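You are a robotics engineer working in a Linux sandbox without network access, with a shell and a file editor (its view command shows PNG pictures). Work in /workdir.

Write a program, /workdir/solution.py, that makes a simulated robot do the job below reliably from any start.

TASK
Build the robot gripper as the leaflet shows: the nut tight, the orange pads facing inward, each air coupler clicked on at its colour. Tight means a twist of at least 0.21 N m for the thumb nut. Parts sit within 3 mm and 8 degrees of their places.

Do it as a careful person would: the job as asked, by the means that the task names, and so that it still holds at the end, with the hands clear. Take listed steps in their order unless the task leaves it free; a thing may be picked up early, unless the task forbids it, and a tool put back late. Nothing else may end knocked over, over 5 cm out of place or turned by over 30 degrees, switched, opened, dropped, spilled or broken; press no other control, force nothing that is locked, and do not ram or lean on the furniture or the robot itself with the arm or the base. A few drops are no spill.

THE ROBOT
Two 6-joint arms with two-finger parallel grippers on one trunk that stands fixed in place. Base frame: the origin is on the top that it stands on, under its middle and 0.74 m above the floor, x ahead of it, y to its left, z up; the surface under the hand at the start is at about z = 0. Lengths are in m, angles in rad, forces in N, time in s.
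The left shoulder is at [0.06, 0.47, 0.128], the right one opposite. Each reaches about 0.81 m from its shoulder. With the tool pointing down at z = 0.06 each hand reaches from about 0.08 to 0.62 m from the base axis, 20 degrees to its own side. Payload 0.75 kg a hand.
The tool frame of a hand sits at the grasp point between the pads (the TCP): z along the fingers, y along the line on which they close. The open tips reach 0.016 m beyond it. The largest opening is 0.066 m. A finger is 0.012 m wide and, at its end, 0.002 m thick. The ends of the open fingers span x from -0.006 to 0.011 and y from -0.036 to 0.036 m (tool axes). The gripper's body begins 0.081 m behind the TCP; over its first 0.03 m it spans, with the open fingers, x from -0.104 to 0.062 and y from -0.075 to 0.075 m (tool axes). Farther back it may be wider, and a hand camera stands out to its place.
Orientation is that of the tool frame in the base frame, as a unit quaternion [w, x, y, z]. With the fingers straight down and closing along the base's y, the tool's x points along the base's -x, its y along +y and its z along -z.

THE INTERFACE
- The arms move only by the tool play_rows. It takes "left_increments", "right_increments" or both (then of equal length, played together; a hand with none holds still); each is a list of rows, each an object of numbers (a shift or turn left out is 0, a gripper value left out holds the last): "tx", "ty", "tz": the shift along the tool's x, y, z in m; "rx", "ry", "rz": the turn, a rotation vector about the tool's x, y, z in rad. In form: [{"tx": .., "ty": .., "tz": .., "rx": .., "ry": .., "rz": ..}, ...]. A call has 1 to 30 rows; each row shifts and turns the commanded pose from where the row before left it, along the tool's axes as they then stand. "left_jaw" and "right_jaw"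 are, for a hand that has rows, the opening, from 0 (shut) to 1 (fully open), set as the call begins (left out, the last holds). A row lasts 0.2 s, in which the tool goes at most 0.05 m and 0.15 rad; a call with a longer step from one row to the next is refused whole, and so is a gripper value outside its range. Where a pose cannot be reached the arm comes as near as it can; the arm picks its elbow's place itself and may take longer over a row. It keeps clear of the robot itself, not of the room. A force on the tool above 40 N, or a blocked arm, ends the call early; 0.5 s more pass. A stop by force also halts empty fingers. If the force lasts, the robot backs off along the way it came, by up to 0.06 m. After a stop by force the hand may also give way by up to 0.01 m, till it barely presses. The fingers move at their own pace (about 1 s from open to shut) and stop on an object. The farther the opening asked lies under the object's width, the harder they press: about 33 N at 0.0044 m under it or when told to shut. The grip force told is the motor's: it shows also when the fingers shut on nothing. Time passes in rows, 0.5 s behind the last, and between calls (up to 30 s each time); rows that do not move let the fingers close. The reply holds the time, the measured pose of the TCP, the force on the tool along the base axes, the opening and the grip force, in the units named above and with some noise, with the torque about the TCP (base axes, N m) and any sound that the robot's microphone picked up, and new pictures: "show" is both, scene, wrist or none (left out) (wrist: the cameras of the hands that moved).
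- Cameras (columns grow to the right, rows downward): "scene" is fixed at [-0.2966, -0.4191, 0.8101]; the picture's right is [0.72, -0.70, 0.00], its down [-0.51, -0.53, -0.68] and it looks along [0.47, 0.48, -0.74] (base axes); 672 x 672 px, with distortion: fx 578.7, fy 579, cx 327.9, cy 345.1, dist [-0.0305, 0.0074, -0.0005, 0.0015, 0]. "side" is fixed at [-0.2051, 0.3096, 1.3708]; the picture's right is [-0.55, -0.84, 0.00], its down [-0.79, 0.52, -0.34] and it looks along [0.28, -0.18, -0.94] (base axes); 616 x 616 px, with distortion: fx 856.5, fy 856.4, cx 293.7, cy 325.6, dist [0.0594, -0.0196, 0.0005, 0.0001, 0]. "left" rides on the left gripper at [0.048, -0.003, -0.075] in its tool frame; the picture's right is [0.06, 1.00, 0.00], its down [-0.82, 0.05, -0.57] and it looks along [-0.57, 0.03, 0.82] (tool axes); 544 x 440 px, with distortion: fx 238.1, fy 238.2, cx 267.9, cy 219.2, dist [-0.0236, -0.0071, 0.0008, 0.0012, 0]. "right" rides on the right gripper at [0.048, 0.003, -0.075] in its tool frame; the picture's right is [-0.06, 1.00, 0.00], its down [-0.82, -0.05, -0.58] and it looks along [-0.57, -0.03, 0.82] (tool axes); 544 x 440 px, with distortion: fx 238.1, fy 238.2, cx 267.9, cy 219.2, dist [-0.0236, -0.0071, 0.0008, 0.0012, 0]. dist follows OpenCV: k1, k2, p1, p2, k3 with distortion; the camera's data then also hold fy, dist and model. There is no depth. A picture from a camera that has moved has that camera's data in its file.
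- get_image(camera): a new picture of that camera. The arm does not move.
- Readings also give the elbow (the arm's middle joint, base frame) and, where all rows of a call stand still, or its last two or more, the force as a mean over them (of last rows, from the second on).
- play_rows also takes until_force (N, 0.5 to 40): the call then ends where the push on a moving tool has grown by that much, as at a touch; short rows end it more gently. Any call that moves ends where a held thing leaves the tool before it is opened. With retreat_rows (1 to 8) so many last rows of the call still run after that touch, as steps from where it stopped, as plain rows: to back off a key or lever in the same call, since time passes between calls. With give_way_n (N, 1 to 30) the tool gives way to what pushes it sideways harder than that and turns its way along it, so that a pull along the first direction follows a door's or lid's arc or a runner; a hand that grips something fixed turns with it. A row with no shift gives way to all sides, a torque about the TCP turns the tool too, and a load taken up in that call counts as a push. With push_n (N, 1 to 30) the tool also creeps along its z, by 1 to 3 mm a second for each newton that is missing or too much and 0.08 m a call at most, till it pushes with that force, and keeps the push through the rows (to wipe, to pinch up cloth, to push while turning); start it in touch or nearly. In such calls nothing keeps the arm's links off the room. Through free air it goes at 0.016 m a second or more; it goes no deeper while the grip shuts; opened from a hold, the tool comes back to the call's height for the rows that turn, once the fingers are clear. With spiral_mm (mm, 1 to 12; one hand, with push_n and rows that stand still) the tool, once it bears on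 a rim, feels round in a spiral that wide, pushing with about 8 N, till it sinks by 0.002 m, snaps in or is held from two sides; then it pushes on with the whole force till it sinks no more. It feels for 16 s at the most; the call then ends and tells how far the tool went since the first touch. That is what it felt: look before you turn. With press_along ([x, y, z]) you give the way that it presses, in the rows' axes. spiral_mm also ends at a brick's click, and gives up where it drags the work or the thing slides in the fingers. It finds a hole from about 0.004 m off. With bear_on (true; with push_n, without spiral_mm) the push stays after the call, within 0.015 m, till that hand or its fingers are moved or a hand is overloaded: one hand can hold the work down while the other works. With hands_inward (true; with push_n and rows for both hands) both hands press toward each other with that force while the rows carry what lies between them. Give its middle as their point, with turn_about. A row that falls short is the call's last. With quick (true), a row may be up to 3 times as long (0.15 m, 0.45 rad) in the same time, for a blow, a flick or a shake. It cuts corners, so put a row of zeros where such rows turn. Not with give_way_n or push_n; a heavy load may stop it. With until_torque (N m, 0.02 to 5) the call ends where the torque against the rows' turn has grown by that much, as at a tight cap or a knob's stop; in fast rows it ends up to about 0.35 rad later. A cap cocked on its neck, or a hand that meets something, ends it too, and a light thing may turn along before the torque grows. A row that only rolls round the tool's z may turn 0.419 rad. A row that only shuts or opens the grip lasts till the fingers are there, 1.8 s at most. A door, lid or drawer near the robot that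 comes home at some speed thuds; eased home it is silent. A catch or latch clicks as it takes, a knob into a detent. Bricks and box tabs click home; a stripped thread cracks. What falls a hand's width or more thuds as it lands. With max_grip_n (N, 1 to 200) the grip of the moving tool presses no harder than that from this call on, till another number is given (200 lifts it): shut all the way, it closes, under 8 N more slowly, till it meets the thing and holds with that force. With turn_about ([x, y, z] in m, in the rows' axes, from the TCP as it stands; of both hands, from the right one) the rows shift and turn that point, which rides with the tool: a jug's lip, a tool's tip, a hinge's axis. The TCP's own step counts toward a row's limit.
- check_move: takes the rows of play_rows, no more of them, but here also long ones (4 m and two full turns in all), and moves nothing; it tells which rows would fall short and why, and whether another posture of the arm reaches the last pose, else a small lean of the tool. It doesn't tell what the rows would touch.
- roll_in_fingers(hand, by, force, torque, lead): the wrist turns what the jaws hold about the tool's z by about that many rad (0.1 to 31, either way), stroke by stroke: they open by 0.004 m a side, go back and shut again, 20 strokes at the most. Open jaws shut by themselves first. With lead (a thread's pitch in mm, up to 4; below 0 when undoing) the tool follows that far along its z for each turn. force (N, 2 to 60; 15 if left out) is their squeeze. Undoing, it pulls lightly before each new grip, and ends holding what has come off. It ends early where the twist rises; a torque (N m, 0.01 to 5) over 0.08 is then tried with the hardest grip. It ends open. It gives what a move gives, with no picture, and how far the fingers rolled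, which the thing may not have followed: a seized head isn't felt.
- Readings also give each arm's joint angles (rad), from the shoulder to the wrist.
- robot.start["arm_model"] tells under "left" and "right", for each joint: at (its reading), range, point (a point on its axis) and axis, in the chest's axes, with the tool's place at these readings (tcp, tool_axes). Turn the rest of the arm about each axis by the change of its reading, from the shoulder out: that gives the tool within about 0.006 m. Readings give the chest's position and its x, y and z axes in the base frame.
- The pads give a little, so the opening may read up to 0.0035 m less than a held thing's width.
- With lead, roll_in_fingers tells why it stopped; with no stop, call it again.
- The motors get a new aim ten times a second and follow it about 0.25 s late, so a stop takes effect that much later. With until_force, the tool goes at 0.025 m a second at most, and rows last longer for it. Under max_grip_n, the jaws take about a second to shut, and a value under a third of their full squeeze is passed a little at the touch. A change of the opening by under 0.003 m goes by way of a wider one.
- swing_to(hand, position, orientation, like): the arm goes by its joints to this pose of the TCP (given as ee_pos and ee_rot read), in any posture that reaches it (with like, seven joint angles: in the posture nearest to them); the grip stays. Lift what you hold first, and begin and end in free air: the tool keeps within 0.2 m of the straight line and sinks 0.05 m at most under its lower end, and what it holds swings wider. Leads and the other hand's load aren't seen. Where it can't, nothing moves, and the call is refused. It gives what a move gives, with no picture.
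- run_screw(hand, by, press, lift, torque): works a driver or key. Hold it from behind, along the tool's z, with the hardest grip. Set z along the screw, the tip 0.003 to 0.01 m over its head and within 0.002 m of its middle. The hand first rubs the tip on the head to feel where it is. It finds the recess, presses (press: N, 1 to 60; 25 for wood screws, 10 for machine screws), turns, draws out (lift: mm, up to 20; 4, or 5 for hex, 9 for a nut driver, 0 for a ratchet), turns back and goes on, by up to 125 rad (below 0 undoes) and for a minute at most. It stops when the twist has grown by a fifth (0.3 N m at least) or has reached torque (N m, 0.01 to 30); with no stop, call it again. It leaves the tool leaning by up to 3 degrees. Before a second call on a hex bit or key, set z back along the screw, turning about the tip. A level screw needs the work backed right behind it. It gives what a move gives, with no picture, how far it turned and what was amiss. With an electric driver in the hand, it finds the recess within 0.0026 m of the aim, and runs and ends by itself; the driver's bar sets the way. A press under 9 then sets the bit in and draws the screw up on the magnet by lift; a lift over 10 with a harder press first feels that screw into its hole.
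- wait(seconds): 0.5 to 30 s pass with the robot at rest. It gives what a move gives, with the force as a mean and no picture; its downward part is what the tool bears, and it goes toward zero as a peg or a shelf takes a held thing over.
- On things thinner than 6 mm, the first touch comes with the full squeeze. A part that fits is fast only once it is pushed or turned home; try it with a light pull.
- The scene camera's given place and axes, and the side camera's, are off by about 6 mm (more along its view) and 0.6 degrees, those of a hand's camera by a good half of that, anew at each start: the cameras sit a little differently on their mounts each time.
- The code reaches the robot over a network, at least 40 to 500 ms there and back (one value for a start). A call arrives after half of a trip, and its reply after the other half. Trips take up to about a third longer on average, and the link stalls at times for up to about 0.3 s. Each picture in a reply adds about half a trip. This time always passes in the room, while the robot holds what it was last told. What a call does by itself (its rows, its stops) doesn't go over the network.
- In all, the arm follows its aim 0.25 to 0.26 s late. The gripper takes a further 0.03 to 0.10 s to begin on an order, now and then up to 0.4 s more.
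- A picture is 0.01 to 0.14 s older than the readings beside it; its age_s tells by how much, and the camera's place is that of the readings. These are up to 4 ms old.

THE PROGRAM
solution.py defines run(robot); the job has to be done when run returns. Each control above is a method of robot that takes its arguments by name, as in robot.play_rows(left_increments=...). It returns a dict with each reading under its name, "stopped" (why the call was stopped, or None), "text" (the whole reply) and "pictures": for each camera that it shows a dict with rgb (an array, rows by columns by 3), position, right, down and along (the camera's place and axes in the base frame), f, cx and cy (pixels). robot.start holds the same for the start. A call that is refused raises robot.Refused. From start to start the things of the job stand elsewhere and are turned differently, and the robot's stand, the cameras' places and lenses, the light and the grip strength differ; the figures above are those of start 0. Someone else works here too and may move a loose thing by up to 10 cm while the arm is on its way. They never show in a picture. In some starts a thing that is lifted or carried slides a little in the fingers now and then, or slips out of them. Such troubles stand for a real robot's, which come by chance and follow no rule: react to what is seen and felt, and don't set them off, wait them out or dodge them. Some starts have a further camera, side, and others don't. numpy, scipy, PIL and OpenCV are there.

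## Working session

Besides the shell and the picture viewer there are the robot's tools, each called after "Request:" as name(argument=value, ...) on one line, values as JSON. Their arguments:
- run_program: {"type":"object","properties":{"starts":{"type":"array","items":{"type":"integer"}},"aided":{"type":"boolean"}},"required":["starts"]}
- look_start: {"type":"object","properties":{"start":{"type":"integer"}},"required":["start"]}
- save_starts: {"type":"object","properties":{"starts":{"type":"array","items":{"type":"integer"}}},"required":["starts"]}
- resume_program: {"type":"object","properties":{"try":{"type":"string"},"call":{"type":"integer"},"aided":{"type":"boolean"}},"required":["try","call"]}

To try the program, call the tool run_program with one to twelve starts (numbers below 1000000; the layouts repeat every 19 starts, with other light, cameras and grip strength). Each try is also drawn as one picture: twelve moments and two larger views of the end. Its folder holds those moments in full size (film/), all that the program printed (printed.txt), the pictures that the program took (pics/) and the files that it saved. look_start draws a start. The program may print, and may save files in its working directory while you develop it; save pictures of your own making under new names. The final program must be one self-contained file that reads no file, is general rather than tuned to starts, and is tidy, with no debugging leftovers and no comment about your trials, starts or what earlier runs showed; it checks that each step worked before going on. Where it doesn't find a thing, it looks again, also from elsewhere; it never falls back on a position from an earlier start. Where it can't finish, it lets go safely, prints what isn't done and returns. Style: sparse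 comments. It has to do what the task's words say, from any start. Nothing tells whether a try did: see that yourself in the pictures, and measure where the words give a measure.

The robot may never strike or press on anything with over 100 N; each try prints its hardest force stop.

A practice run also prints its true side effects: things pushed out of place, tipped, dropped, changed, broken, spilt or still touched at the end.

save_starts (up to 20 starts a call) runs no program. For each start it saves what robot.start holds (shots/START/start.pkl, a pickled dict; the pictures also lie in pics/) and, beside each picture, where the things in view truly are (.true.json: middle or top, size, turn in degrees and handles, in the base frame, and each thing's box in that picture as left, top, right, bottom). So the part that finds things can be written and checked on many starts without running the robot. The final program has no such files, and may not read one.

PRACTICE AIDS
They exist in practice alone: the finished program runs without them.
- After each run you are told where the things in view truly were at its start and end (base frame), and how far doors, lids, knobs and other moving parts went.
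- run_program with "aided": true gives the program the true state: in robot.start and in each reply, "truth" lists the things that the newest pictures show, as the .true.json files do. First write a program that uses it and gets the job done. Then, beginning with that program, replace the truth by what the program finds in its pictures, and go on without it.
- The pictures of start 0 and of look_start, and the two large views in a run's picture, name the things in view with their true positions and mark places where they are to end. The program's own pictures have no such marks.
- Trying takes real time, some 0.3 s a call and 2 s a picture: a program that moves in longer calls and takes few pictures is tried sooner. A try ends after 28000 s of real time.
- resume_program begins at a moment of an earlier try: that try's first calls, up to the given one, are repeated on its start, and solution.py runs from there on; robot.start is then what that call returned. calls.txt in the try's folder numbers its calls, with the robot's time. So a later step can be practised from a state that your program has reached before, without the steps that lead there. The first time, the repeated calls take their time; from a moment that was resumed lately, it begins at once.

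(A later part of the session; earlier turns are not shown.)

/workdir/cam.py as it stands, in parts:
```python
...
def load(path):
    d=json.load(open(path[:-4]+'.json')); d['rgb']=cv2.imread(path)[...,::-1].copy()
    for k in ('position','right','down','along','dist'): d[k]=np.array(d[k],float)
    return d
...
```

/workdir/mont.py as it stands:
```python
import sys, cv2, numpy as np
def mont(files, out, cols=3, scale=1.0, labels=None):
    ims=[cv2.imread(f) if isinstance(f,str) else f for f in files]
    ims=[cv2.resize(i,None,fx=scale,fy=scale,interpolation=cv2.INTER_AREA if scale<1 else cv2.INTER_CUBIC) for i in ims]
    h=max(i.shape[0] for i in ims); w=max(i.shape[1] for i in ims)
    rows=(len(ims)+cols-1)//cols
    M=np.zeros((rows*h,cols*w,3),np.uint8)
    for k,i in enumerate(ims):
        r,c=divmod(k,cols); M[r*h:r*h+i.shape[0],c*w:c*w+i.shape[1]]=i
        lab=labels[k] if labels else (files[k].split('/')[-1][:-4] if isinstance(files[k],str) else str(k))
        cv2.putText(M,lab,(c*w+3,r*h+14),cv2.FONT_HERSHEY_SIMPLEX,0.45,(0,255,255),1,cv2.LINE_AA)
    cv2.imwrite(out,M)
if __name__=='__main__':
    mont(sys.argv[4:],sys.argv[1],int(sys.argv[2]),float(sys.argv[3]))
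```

View /workdir/v/a.png

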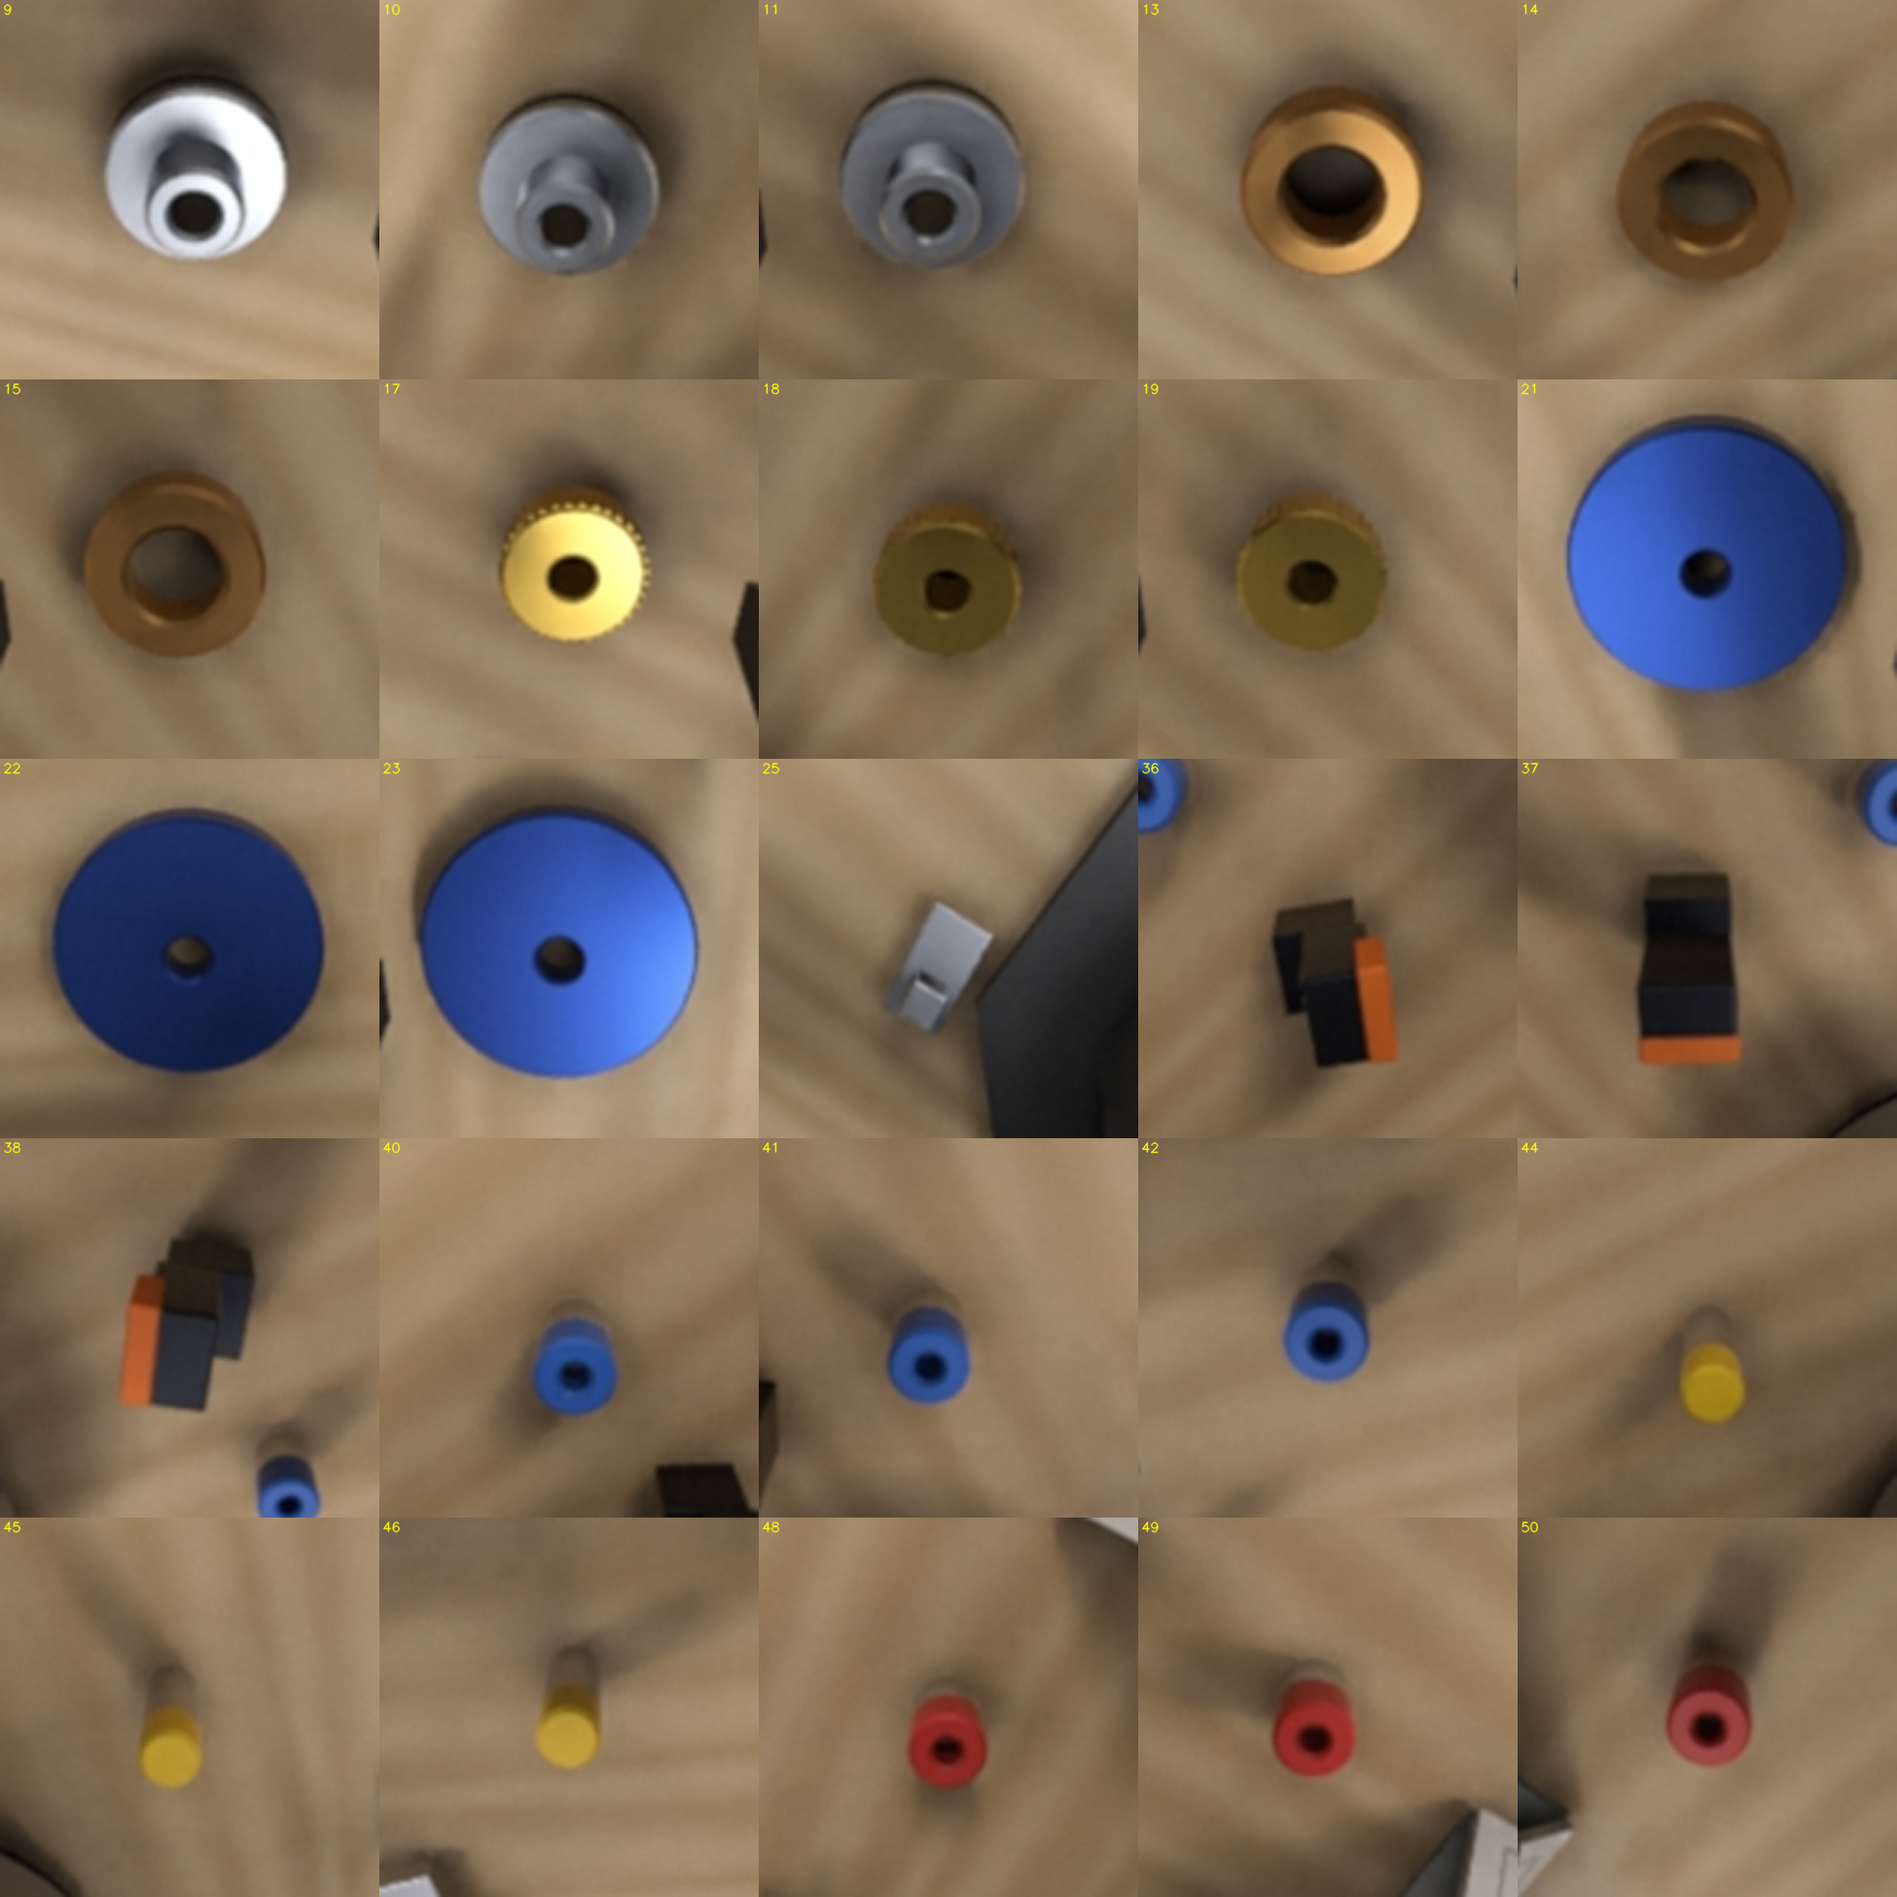

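```bash
cd /workdir; cat > vis0.py <<'E'
import numpy as np, cv2
from scipy.spatial.transform import Rotation as Rot
MM=1e-3
def rv(v): return cv2.Rodrigues(np.asarray(v,float))[0]
def logR(R): return Rot.from_matrix(R).as_rotvec()
def pose(p=(0,0,0),R=None):
    T=np.eye(4); T[:3,3]=p
    if R is not None: T[:3,:3]=R
    return T
def twist(x): return pose(x[:3],rv(x[3:6]))
def untwist(T): return np.r_[T[:3,3],logR(T[:3,:3])]
def rz(a): return rv([0,0,a])
inv=np.linalg.inv
def app(T,P): return P@T[:3,:3].T+T[:3,3]
def q2R(q): return Rot.from_quat([q[1],q[2],q[3],q[0]]).as_matrix()
class View:
    def __init__(s,pic):
        s.rgb=pic['rgb']; s.h,s.w=s.rgb.shape[:2]
        s.K=np.array([[pic['f'],0,pic['cx']],[0,pic.get('fy',pic['f']),pic['cy']],[0,0,1.]]); s.dist=np.array(pic.get('dist',np.zeros(5)),float)
        s.T=pose(pic['position'],Rot.from_matrix(np.stack([pic['right'],pic['down'],pic['along']],1)).as_matrix())
        s.img=cv2.GaussianBlur(s.rgb.astype(np.float32),(0,0),0.6)
    def project(s,P):
        z=np.maximum(P[...,2],1e-3); x=P[...,0]/z; y=P[...,1]/z
        k1,k2,p1,p2,k3=s.dist; r2=np.minimum(x*x+y*y,3.0); g=1+r2*(k1+r2*(k2+r2*k3))
        u=x*g+2*p1*x*y+p2*(r2+2*x*x); v=y*g+p1*(r2+2*y*y)+2*p2*x*y
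        return np.stack([u*s.K[0,0]+s.K[0,2],v*s.K[1,1]+s.K[1,2]],-1)
    def rays(s,uv):
        n=cv2.undistortPoints(np.asarray(uv,float).reshape(-1,1,2),s.K,s.dist).reshape(-1,2)
        return np.c_[n,np.ones(len(n))]
    def sample(s,uv,img=None):
        return cv2.remap(s.img if img is None else img,uv[...,0].astype(np.float32),uv[...,1].astype(np.float32),cv2.INTER_LINEAR,borderMode=cv2.BORDER_REPLICATE)
def circle(r,z,c=(0,0),n=None,a0=0,a1=2*np.pi):
    n=n or 48
    a=a0+(np.arange(n)+.5)*(a1-a0)/n
    return np.c_[c[0]+r*np.cos(a),c[1]+r*np.sin(a),np.full(n,z),-np.sin(a),np.cos(a),np.zeros(n)]
def line(a,b,n=10):
    a=np.array(a,float);b=np.array(b,float);t=(np.arange(n)+1)/(n+1)
    return np.c_[a+t[:,None]*(b-a),np.tile((b-a)/np.linalg.norm(b-a),(n,1))]
def turned(E,a):
    R=rz(a); return np.c_[E[:,:3]@R.T,E[:,3:6]@R.T]
def measure(view,T,E,W):
    P=app(T,E[:,:3]*MM); uv=view.project(P); t=view.project(app(T,(E[:,:3]+0.1*E[:,3:6])*MM))-uv
    t/=np.linalg.norm(t,axis=1,keepdims=True)+1e-9; n=np.c_[t[:,1],-t[:,0]]
    d=np.arange(-W-1,W+1.01,0.5)
    G=uv[:,None]+d[None,:,None]*n[:,None]
    prof=sum(view.sample(G+k*t[:,None]) for k in (-1.2,0,1.2))/3
    g=np.linalg.norm(prof[:,2:]-prof[:,:-2],axis=2); d=d[1:-1]
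    pk=(g[:,1:-1]>=g[:,2:])&(g[:,1:-1]>g[:,:-2])
    sc=np.where(pk,g[:,1:-1]*np.exp(-0.5*(d[1:-1]/(0.7*W))**2),0)
    i=sc.argmax(1)+1; k=np.arange(len(E)); a,b,c=g[k,i-1],g[k,i],g[k,i+1]
    off=d[i]+0.5*np.clip(0.5*(a-c)/np.minimum(a-2*b+c,-1e-6),-.5,.5)
    ok=(sc.max(1)>3)&(uv[:,0]>3)&(uv[:,0]<view.w-4)&(uv[:,1]>3)&(uv[:,1]<view.h-4)&(P[:,2]>0.01)
    return uv+off[:,None]*n,n,np.where(ok,b/(b+10),0),off
def fit6(view,T,E,Ws=(12,8,5,3,2,2),prior=(0.01,0.1),mask=None):
    T0=T.copy(); x=np.zeros(6); Wp=np.r_[[1/prior[0]]*3,[1/prior[1]]*3]
    for W in Ws:
        m,n,w,off=measure(view,T0@twist(x),E,W)
        if mask is not None: w=w*(view.sample(m[None],mask)[0]<0.5)
        f=lambda x:((view.project(app(T0@twist(x),E[:,:3]*MM))-m)*n).sum(1)
        for it in range(4):
            r=f(x); J=np.stack([(f(x+1e-6*e)-r)/1e-6 for e in np.eye(6)],1)
            s=max(0.35,W*0.2); ww=w/(1+(r/s)**2)/s**2
            H=(J.T*ww)@J+np.diag(Wp**2); x=x-np.linalg.solve(H,(J.T*ww)@r+Wp**2*x)
    return T0@twist(x),(m,n,w,f(x))
def draw(view,T,E,im,k,col=(0,255,0)):
    for u,v in view.project(app(T,E[:,:3]*MM)):
        if abs(u)<5000 and abs(v)<5000: cv2.circle(im,(int(((u+.5)*k-.5)*16),int(((v+.5)*k-.5)*16)),12,col,-1,cv2.LINE_AA,4)
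def big(view,k): return cv2.resize(view.rgb[...,::-1],None,fx=k,fy=k,interpolation=cv2.INTER_CUBIC)
E
cat > geo1.py <<'E'
from vis0 import *
from mont import mont
import pickle
D=pickle.load(open('runs/005_start7/log.pkl','rb')); L=D['log']
G=dict(R=62,H=47,Rb=19,sw=10.8,se=55.5,rp=47,rd=12.5,rs=47,rh=6.5,rn=3.5,hn=12,rt=4,ht=29)
def body(G,tops=True):
    H=G['H']; E=[circle(G['R'],H,n=150)]
    for k in range(3):
        a=np.radians(60+120*k); w=G['sw']; x0=np.sqrt(G['Rb']**2-w*w)
        E+=[turned(np.r_[line((x0,w,H),(G['se'],w,H),20),line((x0,-w,H),(G['se'],-w,H),20),line((G['se'],-w,H),(G['se'],w,H),10)],a)]
        g=np.arcsin(w/G['Rb']); E+=[circle(G['Rb'],H,n=10,a0=a+g+.05,a1=a+2*np.pi/3-g-.05)]
    E+=[circle(G['rh'],H,(G['rs'],0),24)]
    for a in (120,240):
        E+=[turned(circle(G['rd'],H,(G['rp'],0),36),np.radians(a))]
        if tops: E+=[turned(circle(G['rn'],H+G['hn'],(G['rp'],0),14),np.radians(a))]
    if tops: E+=[circle(G['rt'],H+G['ht'],n=16)]
    return np.concatenate(E)
B=pose([0.246,-0.042,0],rz(np.radians(-106-90)))
if __name__=='__main__':
    ims=[]
    for i in (0,4,6,26,28,33):
        l=L[i]; v=View(l['r']['pictures'][l['hand']]); T=inv(v.T)@B
        im=big(v,2); draw(v,T,body(G),im,2,(0,0,255))
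        T2,_=fit6(v,T,body(G,False),Ws=(25,20,12,8,5,3,2,2)); draw(v,T2,body(G),im,2)
        ims.append(im[:460,230:900])
    mont(ims,'v/a.png',3,1)
E
python3 geo1.py
```

```text
(no output)
```

View /workdir/v/a.png

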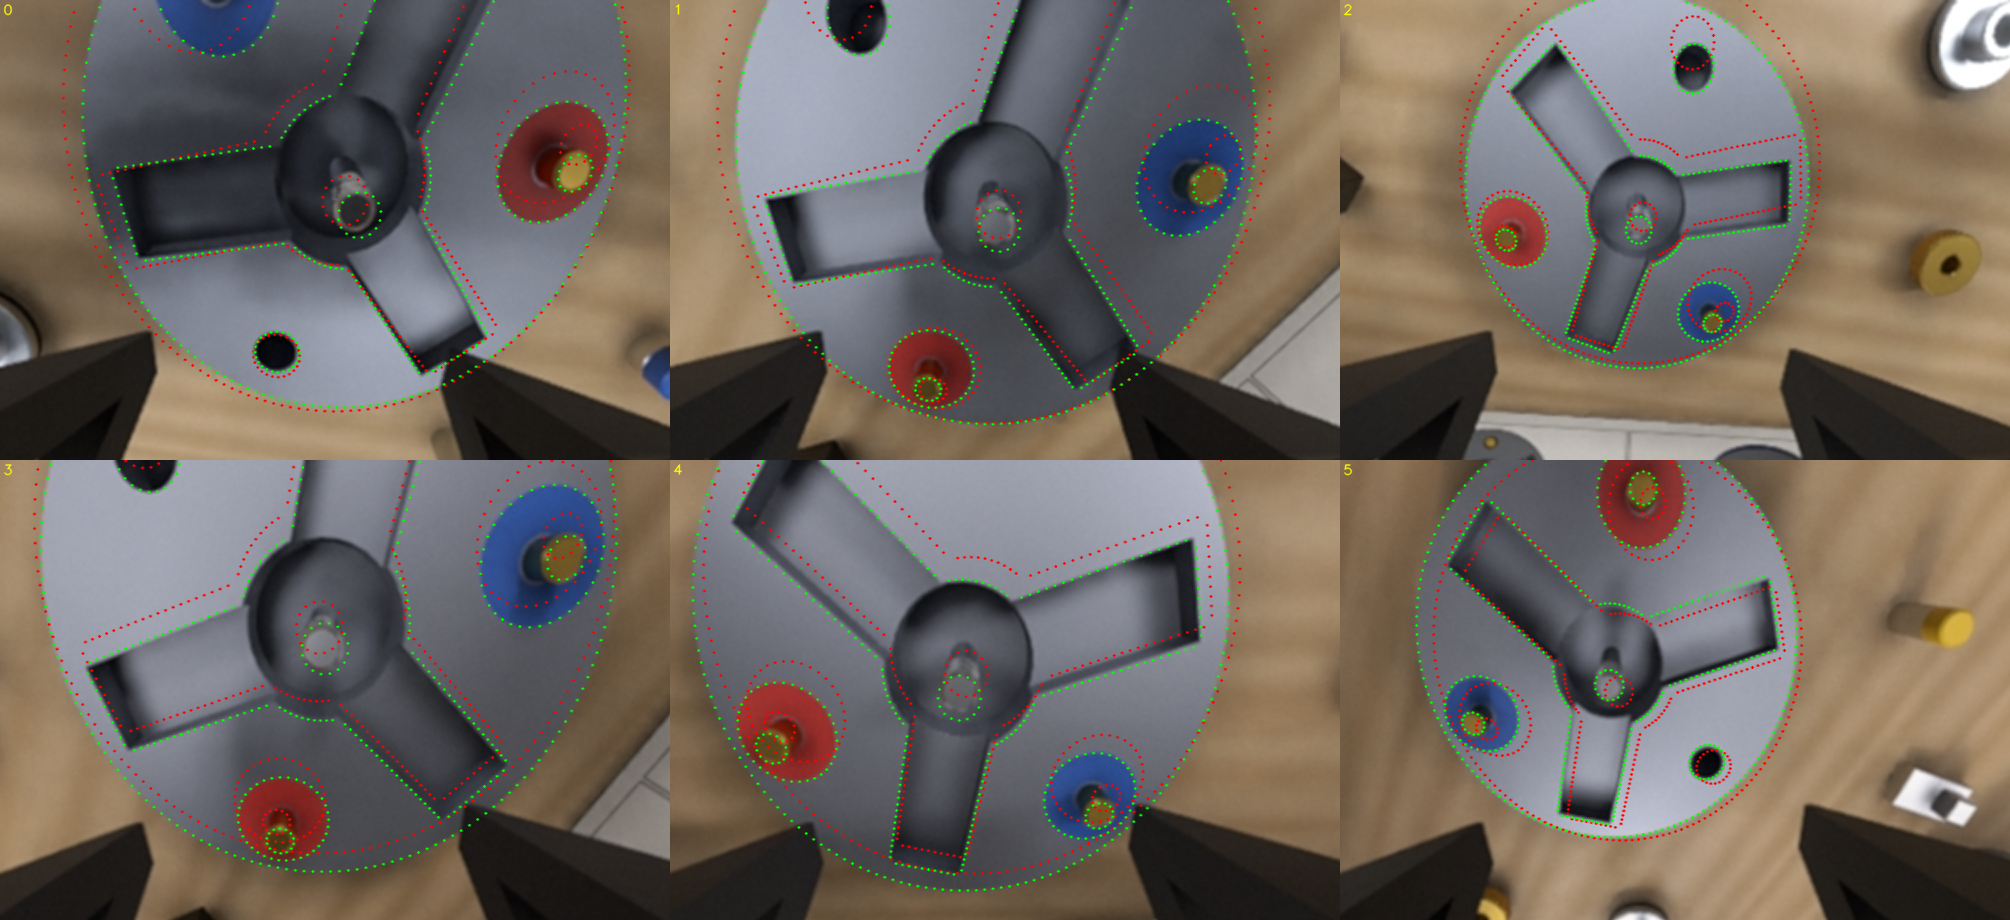

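```bash
cd /workdir; cat > geo2.py <<'E'
from geo1 import *
from scipy.optimize import least_squares
idx=[i for i,l in enumerate(L) if l['tag']=='gripper body']
V=[View(L[i]['r']['pictures'][L[i]['hand']]) for i in idx]
G['ht']=26; G['H']=50
masks=[cv2.dilate((v.img.max(2)<45).astype(np.float32)*(np.arange(440)[:,None]>160).astype(np.float32),np.ones((5,5))) for v in V]
Ts=[fit6(v,inv(v.T)@B@pose([0,0,-.003]),body(G,False),Ws=(25,20,12,8,5,3,2,2),prior=(.03,.2))[0] for v in V]
keys=['Rb','sw','se','rp','rd','rs','rh','rn','hn','rt','ht']
for rep in range(4):
    M=[measure(v,T,body(G),[3,2.5,2,2][rep]) for v,T in zip(V,Ts)]
    def res(x):
        g=dict(G); g.update({k:G[k]+x[j] for j,k in enumerate(keys)}); E=body(g); out=[]
        for j,(v,T,(m,n,w,_)) in enumerate(zip(V,Ts,M)):
            out.append(((v.project(app(T@twist(x[len(keys)+6*j:][:6]*[1e-3,1e-3,1e-3,.01,.01,.01]),E[:,:3]*MM))-m)*n).sum(1)*np.sqrt(w)*(v.sample(m[None],masks[j])[0]<.5))
        return np.concatenate(out)
    s=least_squares(res,np.zeros(len(keys)+6*len(V)),loss='cauchy',f_scale=0.3,max_nfev=8)
    G.update({k:G[k]+s.x[j] for j,k in enumerate(keys)})
    Ts=[T@twist(s.x[len(keys)+6*j:][:6]*[1e-3,1e-3,1e-3,.01,.01,.01]) for j,T in enumerate(Ts)]
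    print({k:round(float(v),2) for k,v in G.items()},np.median(np.abs(s.fun[s.fun!=0])))
dz=(76-G['ht']-G['H'])*MM
for i,v,T in zip(idx,V,Ts):
    C=B@pose([0,0,dz])@inv(T)
    tcp=(inv(v.T)@np.r_[v.T[:3,3]+v.T[:3,2]*0.089+v.T[:3,1]*-0.003,1])
    print(i,L[i]['hand'],'cam err',((C[:3,3]-v.T[:3,3])*1e3).round(1),'tcp err',((C@tcp-v.T@tcp)[:3]*1e3).round(1),'rot',np.degrees(logR(C[:3,:3]@v.T[:3,:3].T)).round(2))
pickle.dump((idx,Ts,G,dz),open('geo2.pkl','wb'))
E
time python3 geo2.py
```

```text
{'R': 62.0, 'H': 50.0, 'Rb': 18.26, 'sw': 10.4, 'se': 54.94, 'rp': 47.13, 'rd': 12.36, 'rs': 47.07, 'rh': 6.04, 'rn': 3.96, 'hn': 10.68, 'rt': 3.78, 'ht': 25.07} 0.09357687412059837
{'R': 62.0, 'H': 50.0, 'Rb': 18.26, 'sw': 10.4, 'se': 54.94, 'rp': 47.12, 'rd': 12.36, 'rs': 47.07, 'rh': 6.04, 'rn': 3.99, 'hn': 10.64, 'rt': 3.79, 'ht': 25.45} 0.08759057148485645
{'R': 62.0, 'H': 50.0, 'Rb': 18.26, 'sw': 10.4, 'se': 54.94, 'rp': 47.12, 'rd': 12.36, 'rs': 47.07, 'rh': 6.04, 'rn': 3.99, 'hn': 10.64, 'rt': 3.86, 'ht': 25.16} 0.08745442430431317
{'R': 62.0, 'H': 50.0, 'Rb': 18.26, 'sw': 10.4, 'se': 54.94, 'rp': 47.12, 'rd': 12.36, 'rs': 47.07, 'rh': 6.04, 'rn': 3.98, 'hn': 10.63, 'rt': 3.92, 'ht': 24.92} 0.08635622075417577
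0 left cam err [4.7 4.5 7.8] tcp err [3.1 0.7 9.1] rot [-0.51  1.42  3.58]
1 left cam err [4.3 3.5 8.2] tcp err [2.9 0.1 9.3] rot [-0.43  1.24  3.18]
2 left cam err [2.  5.9 8.3] tcp err [2.9 3.9 9.2] rot [-0.53  1.23  3.35]
3 left cam err [1.7 5.  9. ] tcp err [2.7 3.2 9.7] rot [-0.46  0.94  3.  ]
4 left cam err [-0.6  3.1  9.7] tcp err [0.2 4.  9.5] rot [-0.37  0.98  3.12]
5 left cam err [-1.2  0.2 10.4] tcp err [-2.9  2.4  9.5] rot [-0.4   1.04  3.43]
6 left cam err [-1.4  0.5 10.6] tcp err [-3.   2.5  9.7] rot [-0.35  1.    3.05]
7 left cam err [ 2.  -1.1 10.1] tcp err [-2.5 -0.4  9.4] rot [-0.41  1.19  3.64]
8 left cam err [ 1.3 -1.2 10.2] tcp err [-2.8 -0.6  9.5] rot [-0.4   1.17  3.25]
26 right cam err [0.3 0.9 2.2] tcp err [-1.5  2.3  0.9] rot [ 1.14  1.26 -0.21]
27 right cam err [-0.4  1.1  2.2] tcp err [-1.9  2.6  0.8] rot [1.15 1.32 0.21]
28 right cam err [-1.2 -0.6  1.9] tcp err [-2.7  1.   0.9] rot [ 1.27  1.12 -0.08]
29 right cam err [-1.5 -0.8  2. ] tcp err [-3.1  1.1  0.9] rot [1.25 1.23 0.22]
30 right cam err [-1.1 -2.9  0.5] tcp err [-2.6 -1.2  0.8] rot [ 1.3   1.12 -0.07]
31 right cam err [-1.9 -2.1  0.7] tcp err [-3.5 -0.5  1. ] rot [1.18 1.03 0.22]
32 right cam err [ 0.6 -3.5 -0.9] tcp err [-1.  -1.8  0.6] rot [ 1.26  1.32 -0.13]
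33 right cam err [ 0.7 -2.4 -0.6] tcp err [-1.4 -1.1  0.8] rot [1.1  1.5  0.14]
34 right cam err [ 2.4 -2.5 -1. ] tcp err [ 0.4 -0.7  0.4] rot [ 1.26  1.6  -0.23]
35 right cam err [ 1.8 -0.9 -0.7] tcp err [-0.2  0.2  0.7] rot [0.97 1.54 0.11]
real	0m29.630s
user	0m29.583s
sys	0m0.640s
```

```bash
cd /workdir; cat > kin0.py <<'E'
from vis0 import *
DOWN=np.diag([-1.,1,-1])
USED=[0,1,3,4,5,6]
class Kin:
    def __init__(s,start,hand):
        m=start['arm_model'][hand]; C=pose(start['chest position'],np.array(start['chest axes']).T)
        s.q0=np.array(m['at'])[USED]; s.ax=np.array(m['axis'])[USED]@C[:3,:3].T; s.ax/=np.linalg.norm(s.ax,axis=1,keepdims=True)
        s.pt=app(C,np.array(m['point'])[USED]); s.lim=np.array(m['range'])[USED]
        s.T0=C@pose(m['tcp'],Rot.from_matrix(np.array(m['tool_axes']).T).as_matrix())
    def chain(s,q):
        T=np.eye(4); A=[];P=[]
        for a,p,d in zip(s.ax,s.pt,q-s.q0):
            A.append(T[:3,:3]@a); P.append(app(T,p)); R=rv(a*d); T=T@pose(p-R@p,R)
        return T@s.T0,np.array(A),np.array(P)
    def fk(s,q): return s.chain(q)[0]
    def jac(s,q):
        T,A,P=s.chain(q); return T,np.c_[np.cross(A,T[:3,3]-P),A].T
    def ik(s,T,q):
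        q=np.array(q,float)
        for i in range(60):
            F,J=s.jac(q); e=np.r_[T[:3,3]-F[:3,3],logR(T[:3,:3]@F[:3,:3].T)]
            if np.abs(e).max()<1e-6: break
            d=np.linalg.solve(J.T@J+1e-6*np.eye(6),J.T@e); q+=d*min(1,0.4/np.abs(d).max())
        return q
E
python3 - <<'E'
from kin0 import *
import pickle,re
import matplotlib
E
python3 - <<'E'
from kin0 import *
import pickle,re
S=pickle.load(open('shots/7/start.pkl','rb')); K=Kin(S,'left')
T=pose([0.25,0.05,0.15],DOWN); rows=[]
for ln in open('runs/004_start7/printed.txt'):
    m=re.match(r'(\w\w) (\S+) +t=.*\[(.*)\] None',ln)
    if not m: continue
    x=np.zeros(6); x[['tx','ty','tz','rx','ry','rz'].index(m[1])]=float(m[2]); T=T@twist(x)
    q=np.array(eval(m[3]))[USED]; qc=K.ik(T,q); rows.append(np.r_[qc,q])
R=np.array(rows); E=(R[:,6:]-R[:,:6])*1e3
print('max',E.max(0).round(1),'\nmin',E.min(0).round(1))
im=np.full((900,1200,3),255,np.uint8)
for j in range(6):
    for c,col in ((j,(0,0,255)),(6+j,(255,0,0))):
        y=R[:,c]-R[:,6+j].mean(); sc=70/np.abs(R[:,[j,6+j]]-R[:,6+j].mean()).max()
        cv2.polylines(im,[np.c_[np.arange(len(y))*11,75+150*j-y*sc].astype(np.int32)],False,col,1,cv2.LINE_AA)
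    cv2.putText(im,f'j{j} +-{70/sc*1e3:.0f} mrad',(5,20+150*j),0,0.5,0)
cv2.imwrite('v/a.png',im)
for h in ('left','right'):
    K=Kin(S,h); F,A,P=K.chain(np.zeros(6)); print(h,F.round(4),A.round(4),P.round(4),sep='\n')
E
```

```text
max [ 8.9 34.4 25.1  6.6 11.   6.8] 
min [ -8.1   2.2  -8.6  -5.5 -11.7  -9.2]
left
[[ 1.000e+00  1.200e-03 -8.000e-04  1.195e-01]
 [-1.200e-03  1.000e+00  0.000e+00  4.701e-01]
 [ 8.000e-04 -0.000e+00  1.000e+00  9.277e-01]
 [ 0.000e+00  0.000e+00  0.000e+00  1.000e+00]]
[[ 0.e+00  0.e+00 -1.e+00]
 [ 2.e-04  1.e+00  0.e+00]
 [ 2.e-04  1.e+00 -0.e+00]
 [ 0.e+00  0.e+00 -1.e+00]
 [ 3.e-04  1.e+00  1.e-04]
 [ 1.e-04  0.e+00 -1.e+00]]
[[0.0602 0.4701 0.0799]
 [0.0602 0.4701 0.1279]
 [0.1197 0.4701 0.4279]
 [0.1197 0.47   0.628 ]
 [0.1196 0.47   0.7279]
 [0.1196 0.47   0.8328]]
right
[[ 1.000e+00 -7.000e-04 -9.000e-04  1.194e-01]
 [ 7.000e-04  1.000e+00 -0.000e+00 -4.700e-01]
 [ 9.000e-04  0.000e+00  1.000e+00  9.276e-01]
 [ 0.000e+00  0.000e+00  0.000e+00  1.000e+00]]
[[ 0.e+00  0.e+00  1.e+00]
 [ 2.e-04  1.e+00  0.e+00]
 [ 2.e-04  1.e+00 -0.e+00]
 [-0.e+00 -0.e+00  1.e+00]
 [ 1.e-04  1.e+00  0.e+00]
 [-1.e-04 -0.e+00  1.e+00]]
[[ 0.06   -0.4699  0.0799]
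 [ 0.06   -0.4699  0.1279]
 [ 0.1196 -0.4699  0.4279]
 [ 0.1196 -0.47    0.6279]
 [ 0.1195 -0.4699  0.7279]
 [ 0.1195 -0.47    0.8326]]Traceback (most recent call last):
  File "<stdin>", line 3, in <module>
ModuleNotFoundError: No module named 'matplotlib'
```

View /workdir/v/a.png

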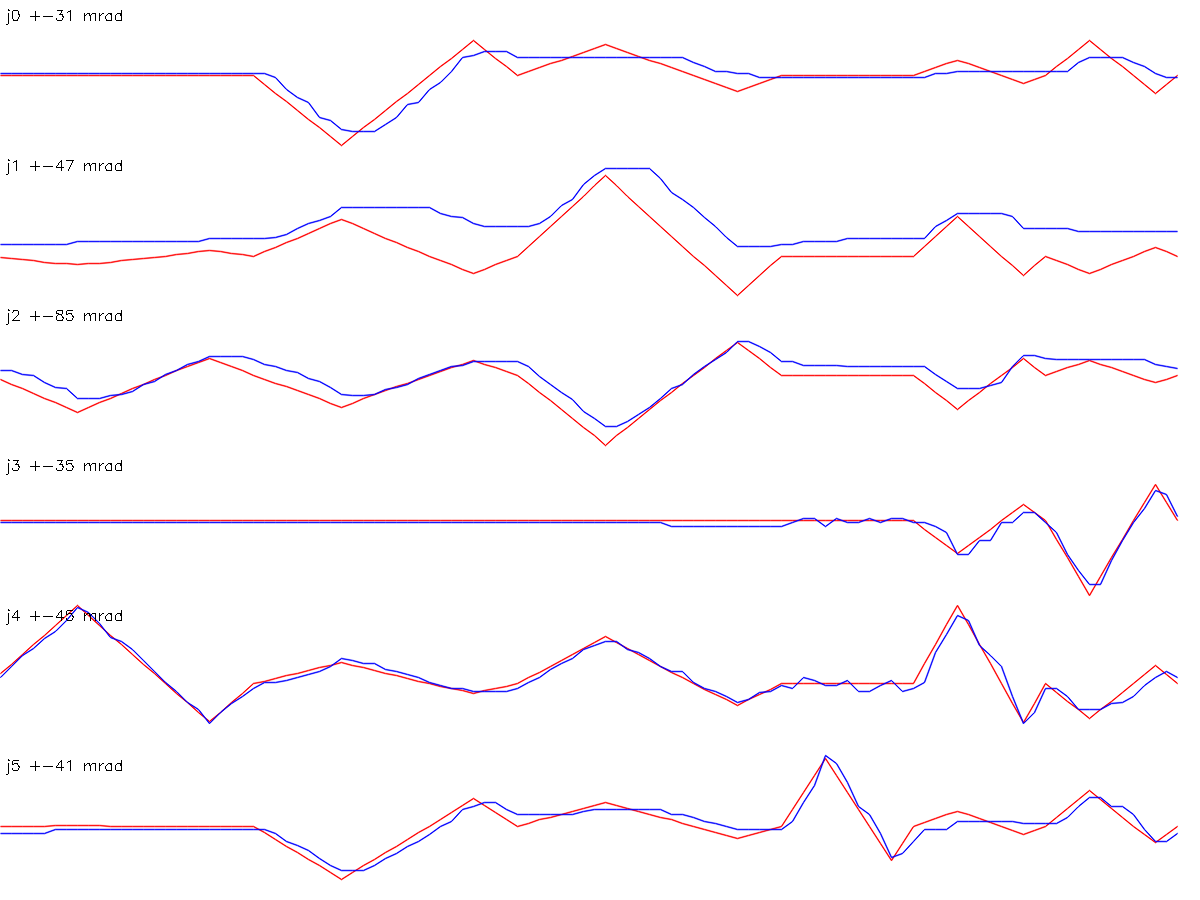

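```bash
cd /workdir; cat > mk.py <<'E'
import sys,re
out=''
for f in sys.argv[1:]:
    out+=re.sub(r'(?m)^from (vis0|kin0|lib\w*) import \*\n','',open(f).read())+'\n'
open('solution.py','w').write(out)
E
cat > e1.py <<'E'
import pickle,time
def R2q(R):
    q=Rot.from_matrix(R).as_quat(); return [float(q[3]),float(q[0]),float(q[1]),float(q[2])]
def row(A,B):
    x=untwist(inv(A)@B); return dict(zip(('tx','ty','tz','rx','ry','rz'),map(float,x)))
def run(robot):
    h='left'; K=Kin(robot.start,h); log=[]; t0=time.time()
    robot.swing_to(hand='right',position=[0.25,-0.35,0.25],orientation=R2q(DOWN))
    T=pose([0.25,0.0,0.15],DOWN)
    r=robot.swing_to(hand=h,position=list(map(float,T[:3,3])),orientation=R2q(DOWN))
    qc=K.ik(T,np.array(r[h+'_joint angles'])[USED]); st=dict(T=T)
    def go(tag,qs):
        rows=[]
        for q in qs:
            F=K.fk(q); rows.append(row(st['T'],F)); st['T']=F
        r=robot.play_rows(left_increments=rows); r.pop('pictures'); log.append((tag,qs[-1].copy(),r))
    I=np.eye(6)
    for j in (0,1,2,4):
        a=0.002 if j<3 else 0.001
        for d in [1]*20+[-1]*30+[1]*10:
            qc=qc+I[j]*d*a; go(f'ramp{j}',[qc])
    for k in range(6):
        go('roll',[qc+I[5]*0.02]); go('roll',[qc])
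    band=np.array([7,15,12,4,4,5])*1e-3
    rng=np.random.default_rng(0)
    for k in range(10):
        go('away',[qc+rng.normal(0,.02,6)])
        go('anneal',[qc+band*f for f in (1.8,-1.6,1.4,-1.2,1.0,-.8,.6,0)])
    for k in range(10):
        go('away',[qc+rng.normal(0,.02,6)])
        go('anneal2',[qc+band*f for f in (1.5,1.5,-1.25,-1.25,1.05,1.05,-.9,-.9,.7,.7,0)])
    print(time.time()-t0)
    pickle.dump(log,open('log.pkl','wb'))
E
python3 mk.py vis0.py kin0.py e1.py
```

```text
(no output)
```

Request:
run_program(starts=[1])

```text
start 1: the program ran to its end; ended at 295 s after 294 calls; force stops 0; side effects: none; picture: runs/006_start1/film.png
truly, at the start (base frame, m): gripper body middle [0.294, 0.003, 0.038], turned -89.0 degrees; piston middle [0.505, 0.33, 0.014], turned -111.0 degrees; bronze ring middle [0.176, 0.06, 0.007], turned 107.0 degrees; jaw slide middle [0.339, 0.101, 0.013], turned 163.0 degrees; gripper finger middle [0.319, -0.093, 0.026], turned -121.0 degrees; jaw slide middle [0.38, 0.307, 0.013], turned 21.0 degrees; gripper finger middle [0.408, -0.293, 0.026], turned 120.0 degrees; jaw slide middle [0.193, 0.324, 0.013], turned 60.0 degrees; gripper finger middle [0.191, -0.263, 0.026], turned 87.0 degrees; round cover middle [0.292, 0.195, 0.005], turned 148.0 degrees; jaw sensor middle [0.264, -0.171, 0.021], turned -35.0 degrees; thumb nut middle [0.282, 0.379, 0.009], turned -138.0 degrees; blue air coupler middle [0.395, -0.181, 0.014], turned 149.0 degrees; red air coupler middle [0.291, -0.357, 0.014], turned 160.0 degrees; gripper leaflet middle [0.565, 0.039, 0.133], turned -93.0 degrees
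truly, at the end (base frame, m): gripper body middle [0.294, 0.003, 0.038], turned -89.0 degrees; piston middle [0.505, 0.33, 0.014], turned -111.0 degrees; bronze ring middle [0.176, 0.06, 0.007], turned 107.0 degrees; jaw slide middle [0.339, 0.101, 0.013], turned 163.0 degrees; gripper finger middle [0.319, -0.093, 0.026], turned -121.0 degrees; jaw slide middle [0.38, 0.307, 0.013], turned 21.0 degrees; gripper finger middle [0.408, -0.293, 0.026], turned 120.0 degrees; jaw slide middle [0.193, 0.324, 0.013], turned 60.0 degrees; gripper finger middle [0.191, -0.263, 0.026], turned 87.0 degrees; round cover middle [0.292, 0.195, 0.005], turned 148.0 degrees; jaw sensor middle [0.264, -0.171, 0.021], turned -35.0 degrees; thumb nut middle [0.282, 0.379, 0.009], turned -138.0 degrees; blue air coupler middle [0.395, -0.181, 0.014], turned 149.0 degrees; red air coupler middle [0.291, -0.357, 0.014], turned 160.0 degrees; gripper leaflet middle [0.565, 0.039, 0.133], turned -93.0 degrees
269.5486695766449
```

```bash
cd /workdir; cat > plot.py <<'E'
import numpy as np, cv2
def plot(panels,out,w=1200,h=200):
    im=np.full((h*len(panels),w,3),255,np.uint8); cols=[(0,0,255),(255,0,0),(0,150,0),(0,0,0),(200,0,200),(0,150,200)]
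    for i,(title,ys) in enumerate(panels):
        lo=min(np.min(y) for y in ys); hi=max(np.max(y) for y in ys)+1e-9
        for y,c in zip(ys,cols):
            P=np.c_[10+np.arange(len(y))*(w-20)/max(1,len(y)-1),h*i+h-8-(np.array(y)-lo)/(hi-lo)*(h-16)].astype(np.int32)
            cv2.polylines(im,[P],False,c,1,cv2.LINE_AA)
            for p in P: cv2.circle(im,tuple(map(int,p)),2,c,-1)
        cv2.putText(im,f'{title} [{lo:.3g},{hi:.3g}]',(5,h*i+15),0,0.5,0); cv2.line(im,(0,h*i),(w,h*i),(150,150,150))
    cv2.imwrite(out,im)
E
python3 - <<'E'
from kin0 import *
from plot import plot
import pickle
np.set_printoptions(suppress=True,linewidth=200)
S=pickle.load(open('shots/1/start.pkl','rb')); K=Kin(S,'left')
L=pickle.load(open('runs/006_start1/log.pkl','rb'))
def Q(r): return K.ik(pose(r['left_ee_pos'],q2R(r['left_ee_rot'])),np.array(r['left_joint angles'])[USED])
def tau(r):
    T,J=K.jac(np.array(r['left_joint angles'])[USED]); return J.T@np.r_[r['left_contact_force'],r['left_torque']]
P=[]
for j in (0,1,2,4):
    l=[x for x in L if x[0]==f'ramp{j}']; c=np.array([x[1] for x in l]); q=np.array([np.array(x[2]['left_joint angles'])[USED] for x in l]); t=np.array([tau(x[2]) for x in l])
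    P.append((f'j{j}',[(c[:,j]-c[0,j])*1e3,(q[:,j]-c[0,j])*1e3,t[:,j]*20]))
    print(j,'range of others',(np.ptp(q,axis=0)*1e3).round(0))
plot(P,'v/a.png',1200,250)
for x in L:
    if x[0] in('roll','anneal','anneal2'): print(x[0],((np.array(x[2]['left_joint angles'])[USED]-x[1])*1e3).round(0),(np.array(x[2]['left_ee_pos'])-K.fk(x[1])[:3,3]).round(4)*1e3,tau(x[2]).round(2))
E
```

```text
0 range of others [47.  9. 16.  5. 16.  6.]
1 range of others [ 3. 35. 16.  5. 19.  0.]
2 range of others [ 2.  4. 62.  6. 19.  2.]
4 range of others [ 0.  1. 14.  5. 19.  2.]
roll [ 0. 18.  9.  1.  0. -9.] [ -0.8   1.4 -11.7] [-0.09 -0.29 -0.26 -0.08 -0.07 -0.04]
roll [ 0. 18.  9.  1.  0. 10.] [ -0.7   1.4 -11.7] [-0.08  0.02 -0.22 -0.01 -0.21  0.03]
roll [ 0. 18.  9.  1. -1. -9.] [ -0.6   1.4 -11.7] [-0.01  0.22  0.13  0.    0.04 -0.02]
roll [ 0. 18.  9. -1. -1. 10.] [ -0.5   1.4 -11.8] [-0.22 -0.36 -0.33 -0.07 -0.05  0.03]
roll [ 0. 18.  9. -1. -1. -7.] [ -0.5   1.3 -11.8] [-0.45  0.45  0.53 -0.15  0.25 -0.02]
roll [ 0. 18.  9. -1. -1. 13.] [ -0.5   1.3 -11.7] [0.12 0.01 0.31 0.09 0.26 0.07]
roll [ 0. 18.  9. -1. -3. -5.] [ -0.4   1.2 -11.7] [-0.12 -1.08 -1.51 -0.04 -0.77 -0.02]
roll [ 0. 18.  9. -1. -3.  6.] [ -0.2   1.2 -11.8] [-0.14  0.13  0.17 -0.03  0.07  0.05]
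roll [  0.  18.   9.  -1.  -3. -12.] [ -0.3   1.3 -11.8] [-0.13  0.45  0.15 -0.06 -0.11 -0.05]
roll [ 0. 18.  9. -1.  6.  6.] [ -0.7   2.6 -11.7] [0.09 0.71 1.25 0.02 0.73 0.03]
roll [ 0. 18.  9. -1.  0. -3.] [ -0.7   1.6 -11.5] [ 0.18  0.05  0.02  0.06  0.03 -0.05]
roll [ 0. 18.  9. -1. -3.  8.] [ -0.4   1.2 -11.5] [ 0.33 -0.43 -0.08  0.13  0.15  0.04]
anneal [ 0. 22. 12.  1. -1. -1.] [ -0.8   2.1 -15. ] [-0.28 -0.4  -0.57 -0.1  -0.28 -0.04]
anneal [-2. 27. -0. -1.  9. -1.] [  0.    1.8 -13.5] [-0.08  0.45  1.16  0.03  0.78  0.02]
anneal [ 0. 25.  3.  2.  2. -1.] [ -1.    0.7 -14.2] [ 0.36  0.31  0.19  0.11  0.01 -0.04]
anneal [ 2. 25.  5. -1.  4.  1.] [ -1.4   1.1 -13.8] [0.31 0.69 0.49 0.11 0.1  0.  ]
anneal [-2. 29. -4. -1.  6. -3.] [  1.    0.7 -13.9] [-0.22  0.21 -0.1  -0.04 -0.24  0.02]
anneal [ 0. 27.  5. -3.  2.  1.] [ -0.4   1.1 -14.9] [-0.56  0.88  1.06 -0.21  0.48 -0.02]
anneal [-2. 27.  9.  2. -3.  1.] [  0.1   1.  -15.7] [-0.09  0.05 -0.2  -0.05 -0.18  0.  ]
anneal [ 2. 29.  7. -1.  0.  3.] [ -1.2   1.1 -16.8] [ 0.25 -0.08  0.02  0.12  0.07  0.03]
anneal [-2. 32. 10. -1. -7.  1.] [  0.3   1.  -19.8] [-0.32  0.03 -0.08 -0.17 -0.07 -0.02]
anneal [-2. 29. 10.  2. -1. -4.] [ -0.8   1.5 -17.1] [ 0.01  0.68  1.12 -0.01  0.65  0.01]
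anneal2 [ 2. 22. 17. -1. -3. -1.] [ -1.6   2.1 -15.8] [-0.14  0.75  1.22 -0.06  0.68  0.  ]
anneal2 [ 2. 27.  7.  2.  2.  1.] [ -2.2   0.8 -15.2] [-0.22  0.43  0.98 -0.1   0.66  0.02]
anneal2 [-2. 27.  7.  1.  4. -3.] [ -0.3   2.1 -15.7] [-0.48  0.55  0.4  -0.14  0.03 -0.  ]
anneal2 [-4. 15. 21. -1. -5. -4.] [  0.3   3.6 -13.8] [-0.07  0.57  1.36  0.01  0.9  -0.04]
anneal2 [-2. 22. 14.  1.  0. -1.] [ -0.9   2.5 -15.3] [0.07 0.75 1.24 0.07 0.7  0.03]
anneal2 [ 2. 24.  5.  1.  0.  3.] [ -1.7   0.4 -13.6] [0.23 0.43 0.4  0.09 0.15 0.02]
anneal2 [ 0. 24. 10. -1. -1.  1.] [ -0.6   1.7 -15.2] [-0.28  0.38  0.77 -0.12  0.46 -0.04]
anneal2 [-2. 34. -2.  1. -3.  1.] [  0.9  -1.3 -16.7] [-0.13 -0.35 -1.02 -0.03 -0.73 -0.  ]
anneal2 [ 0. 24. 12.  1.  2.  1.] [ -1.7   2.5 -15.4] [ 0.31  0.56  0.85  0.11  0.46 -0.05]
anneal2 [ 0. 22. 14. -1. -1.  1.] [ -1.    1.9 -14.9] [-0.24  0.68  1.22 -0.07  0.72 -0.01]
```

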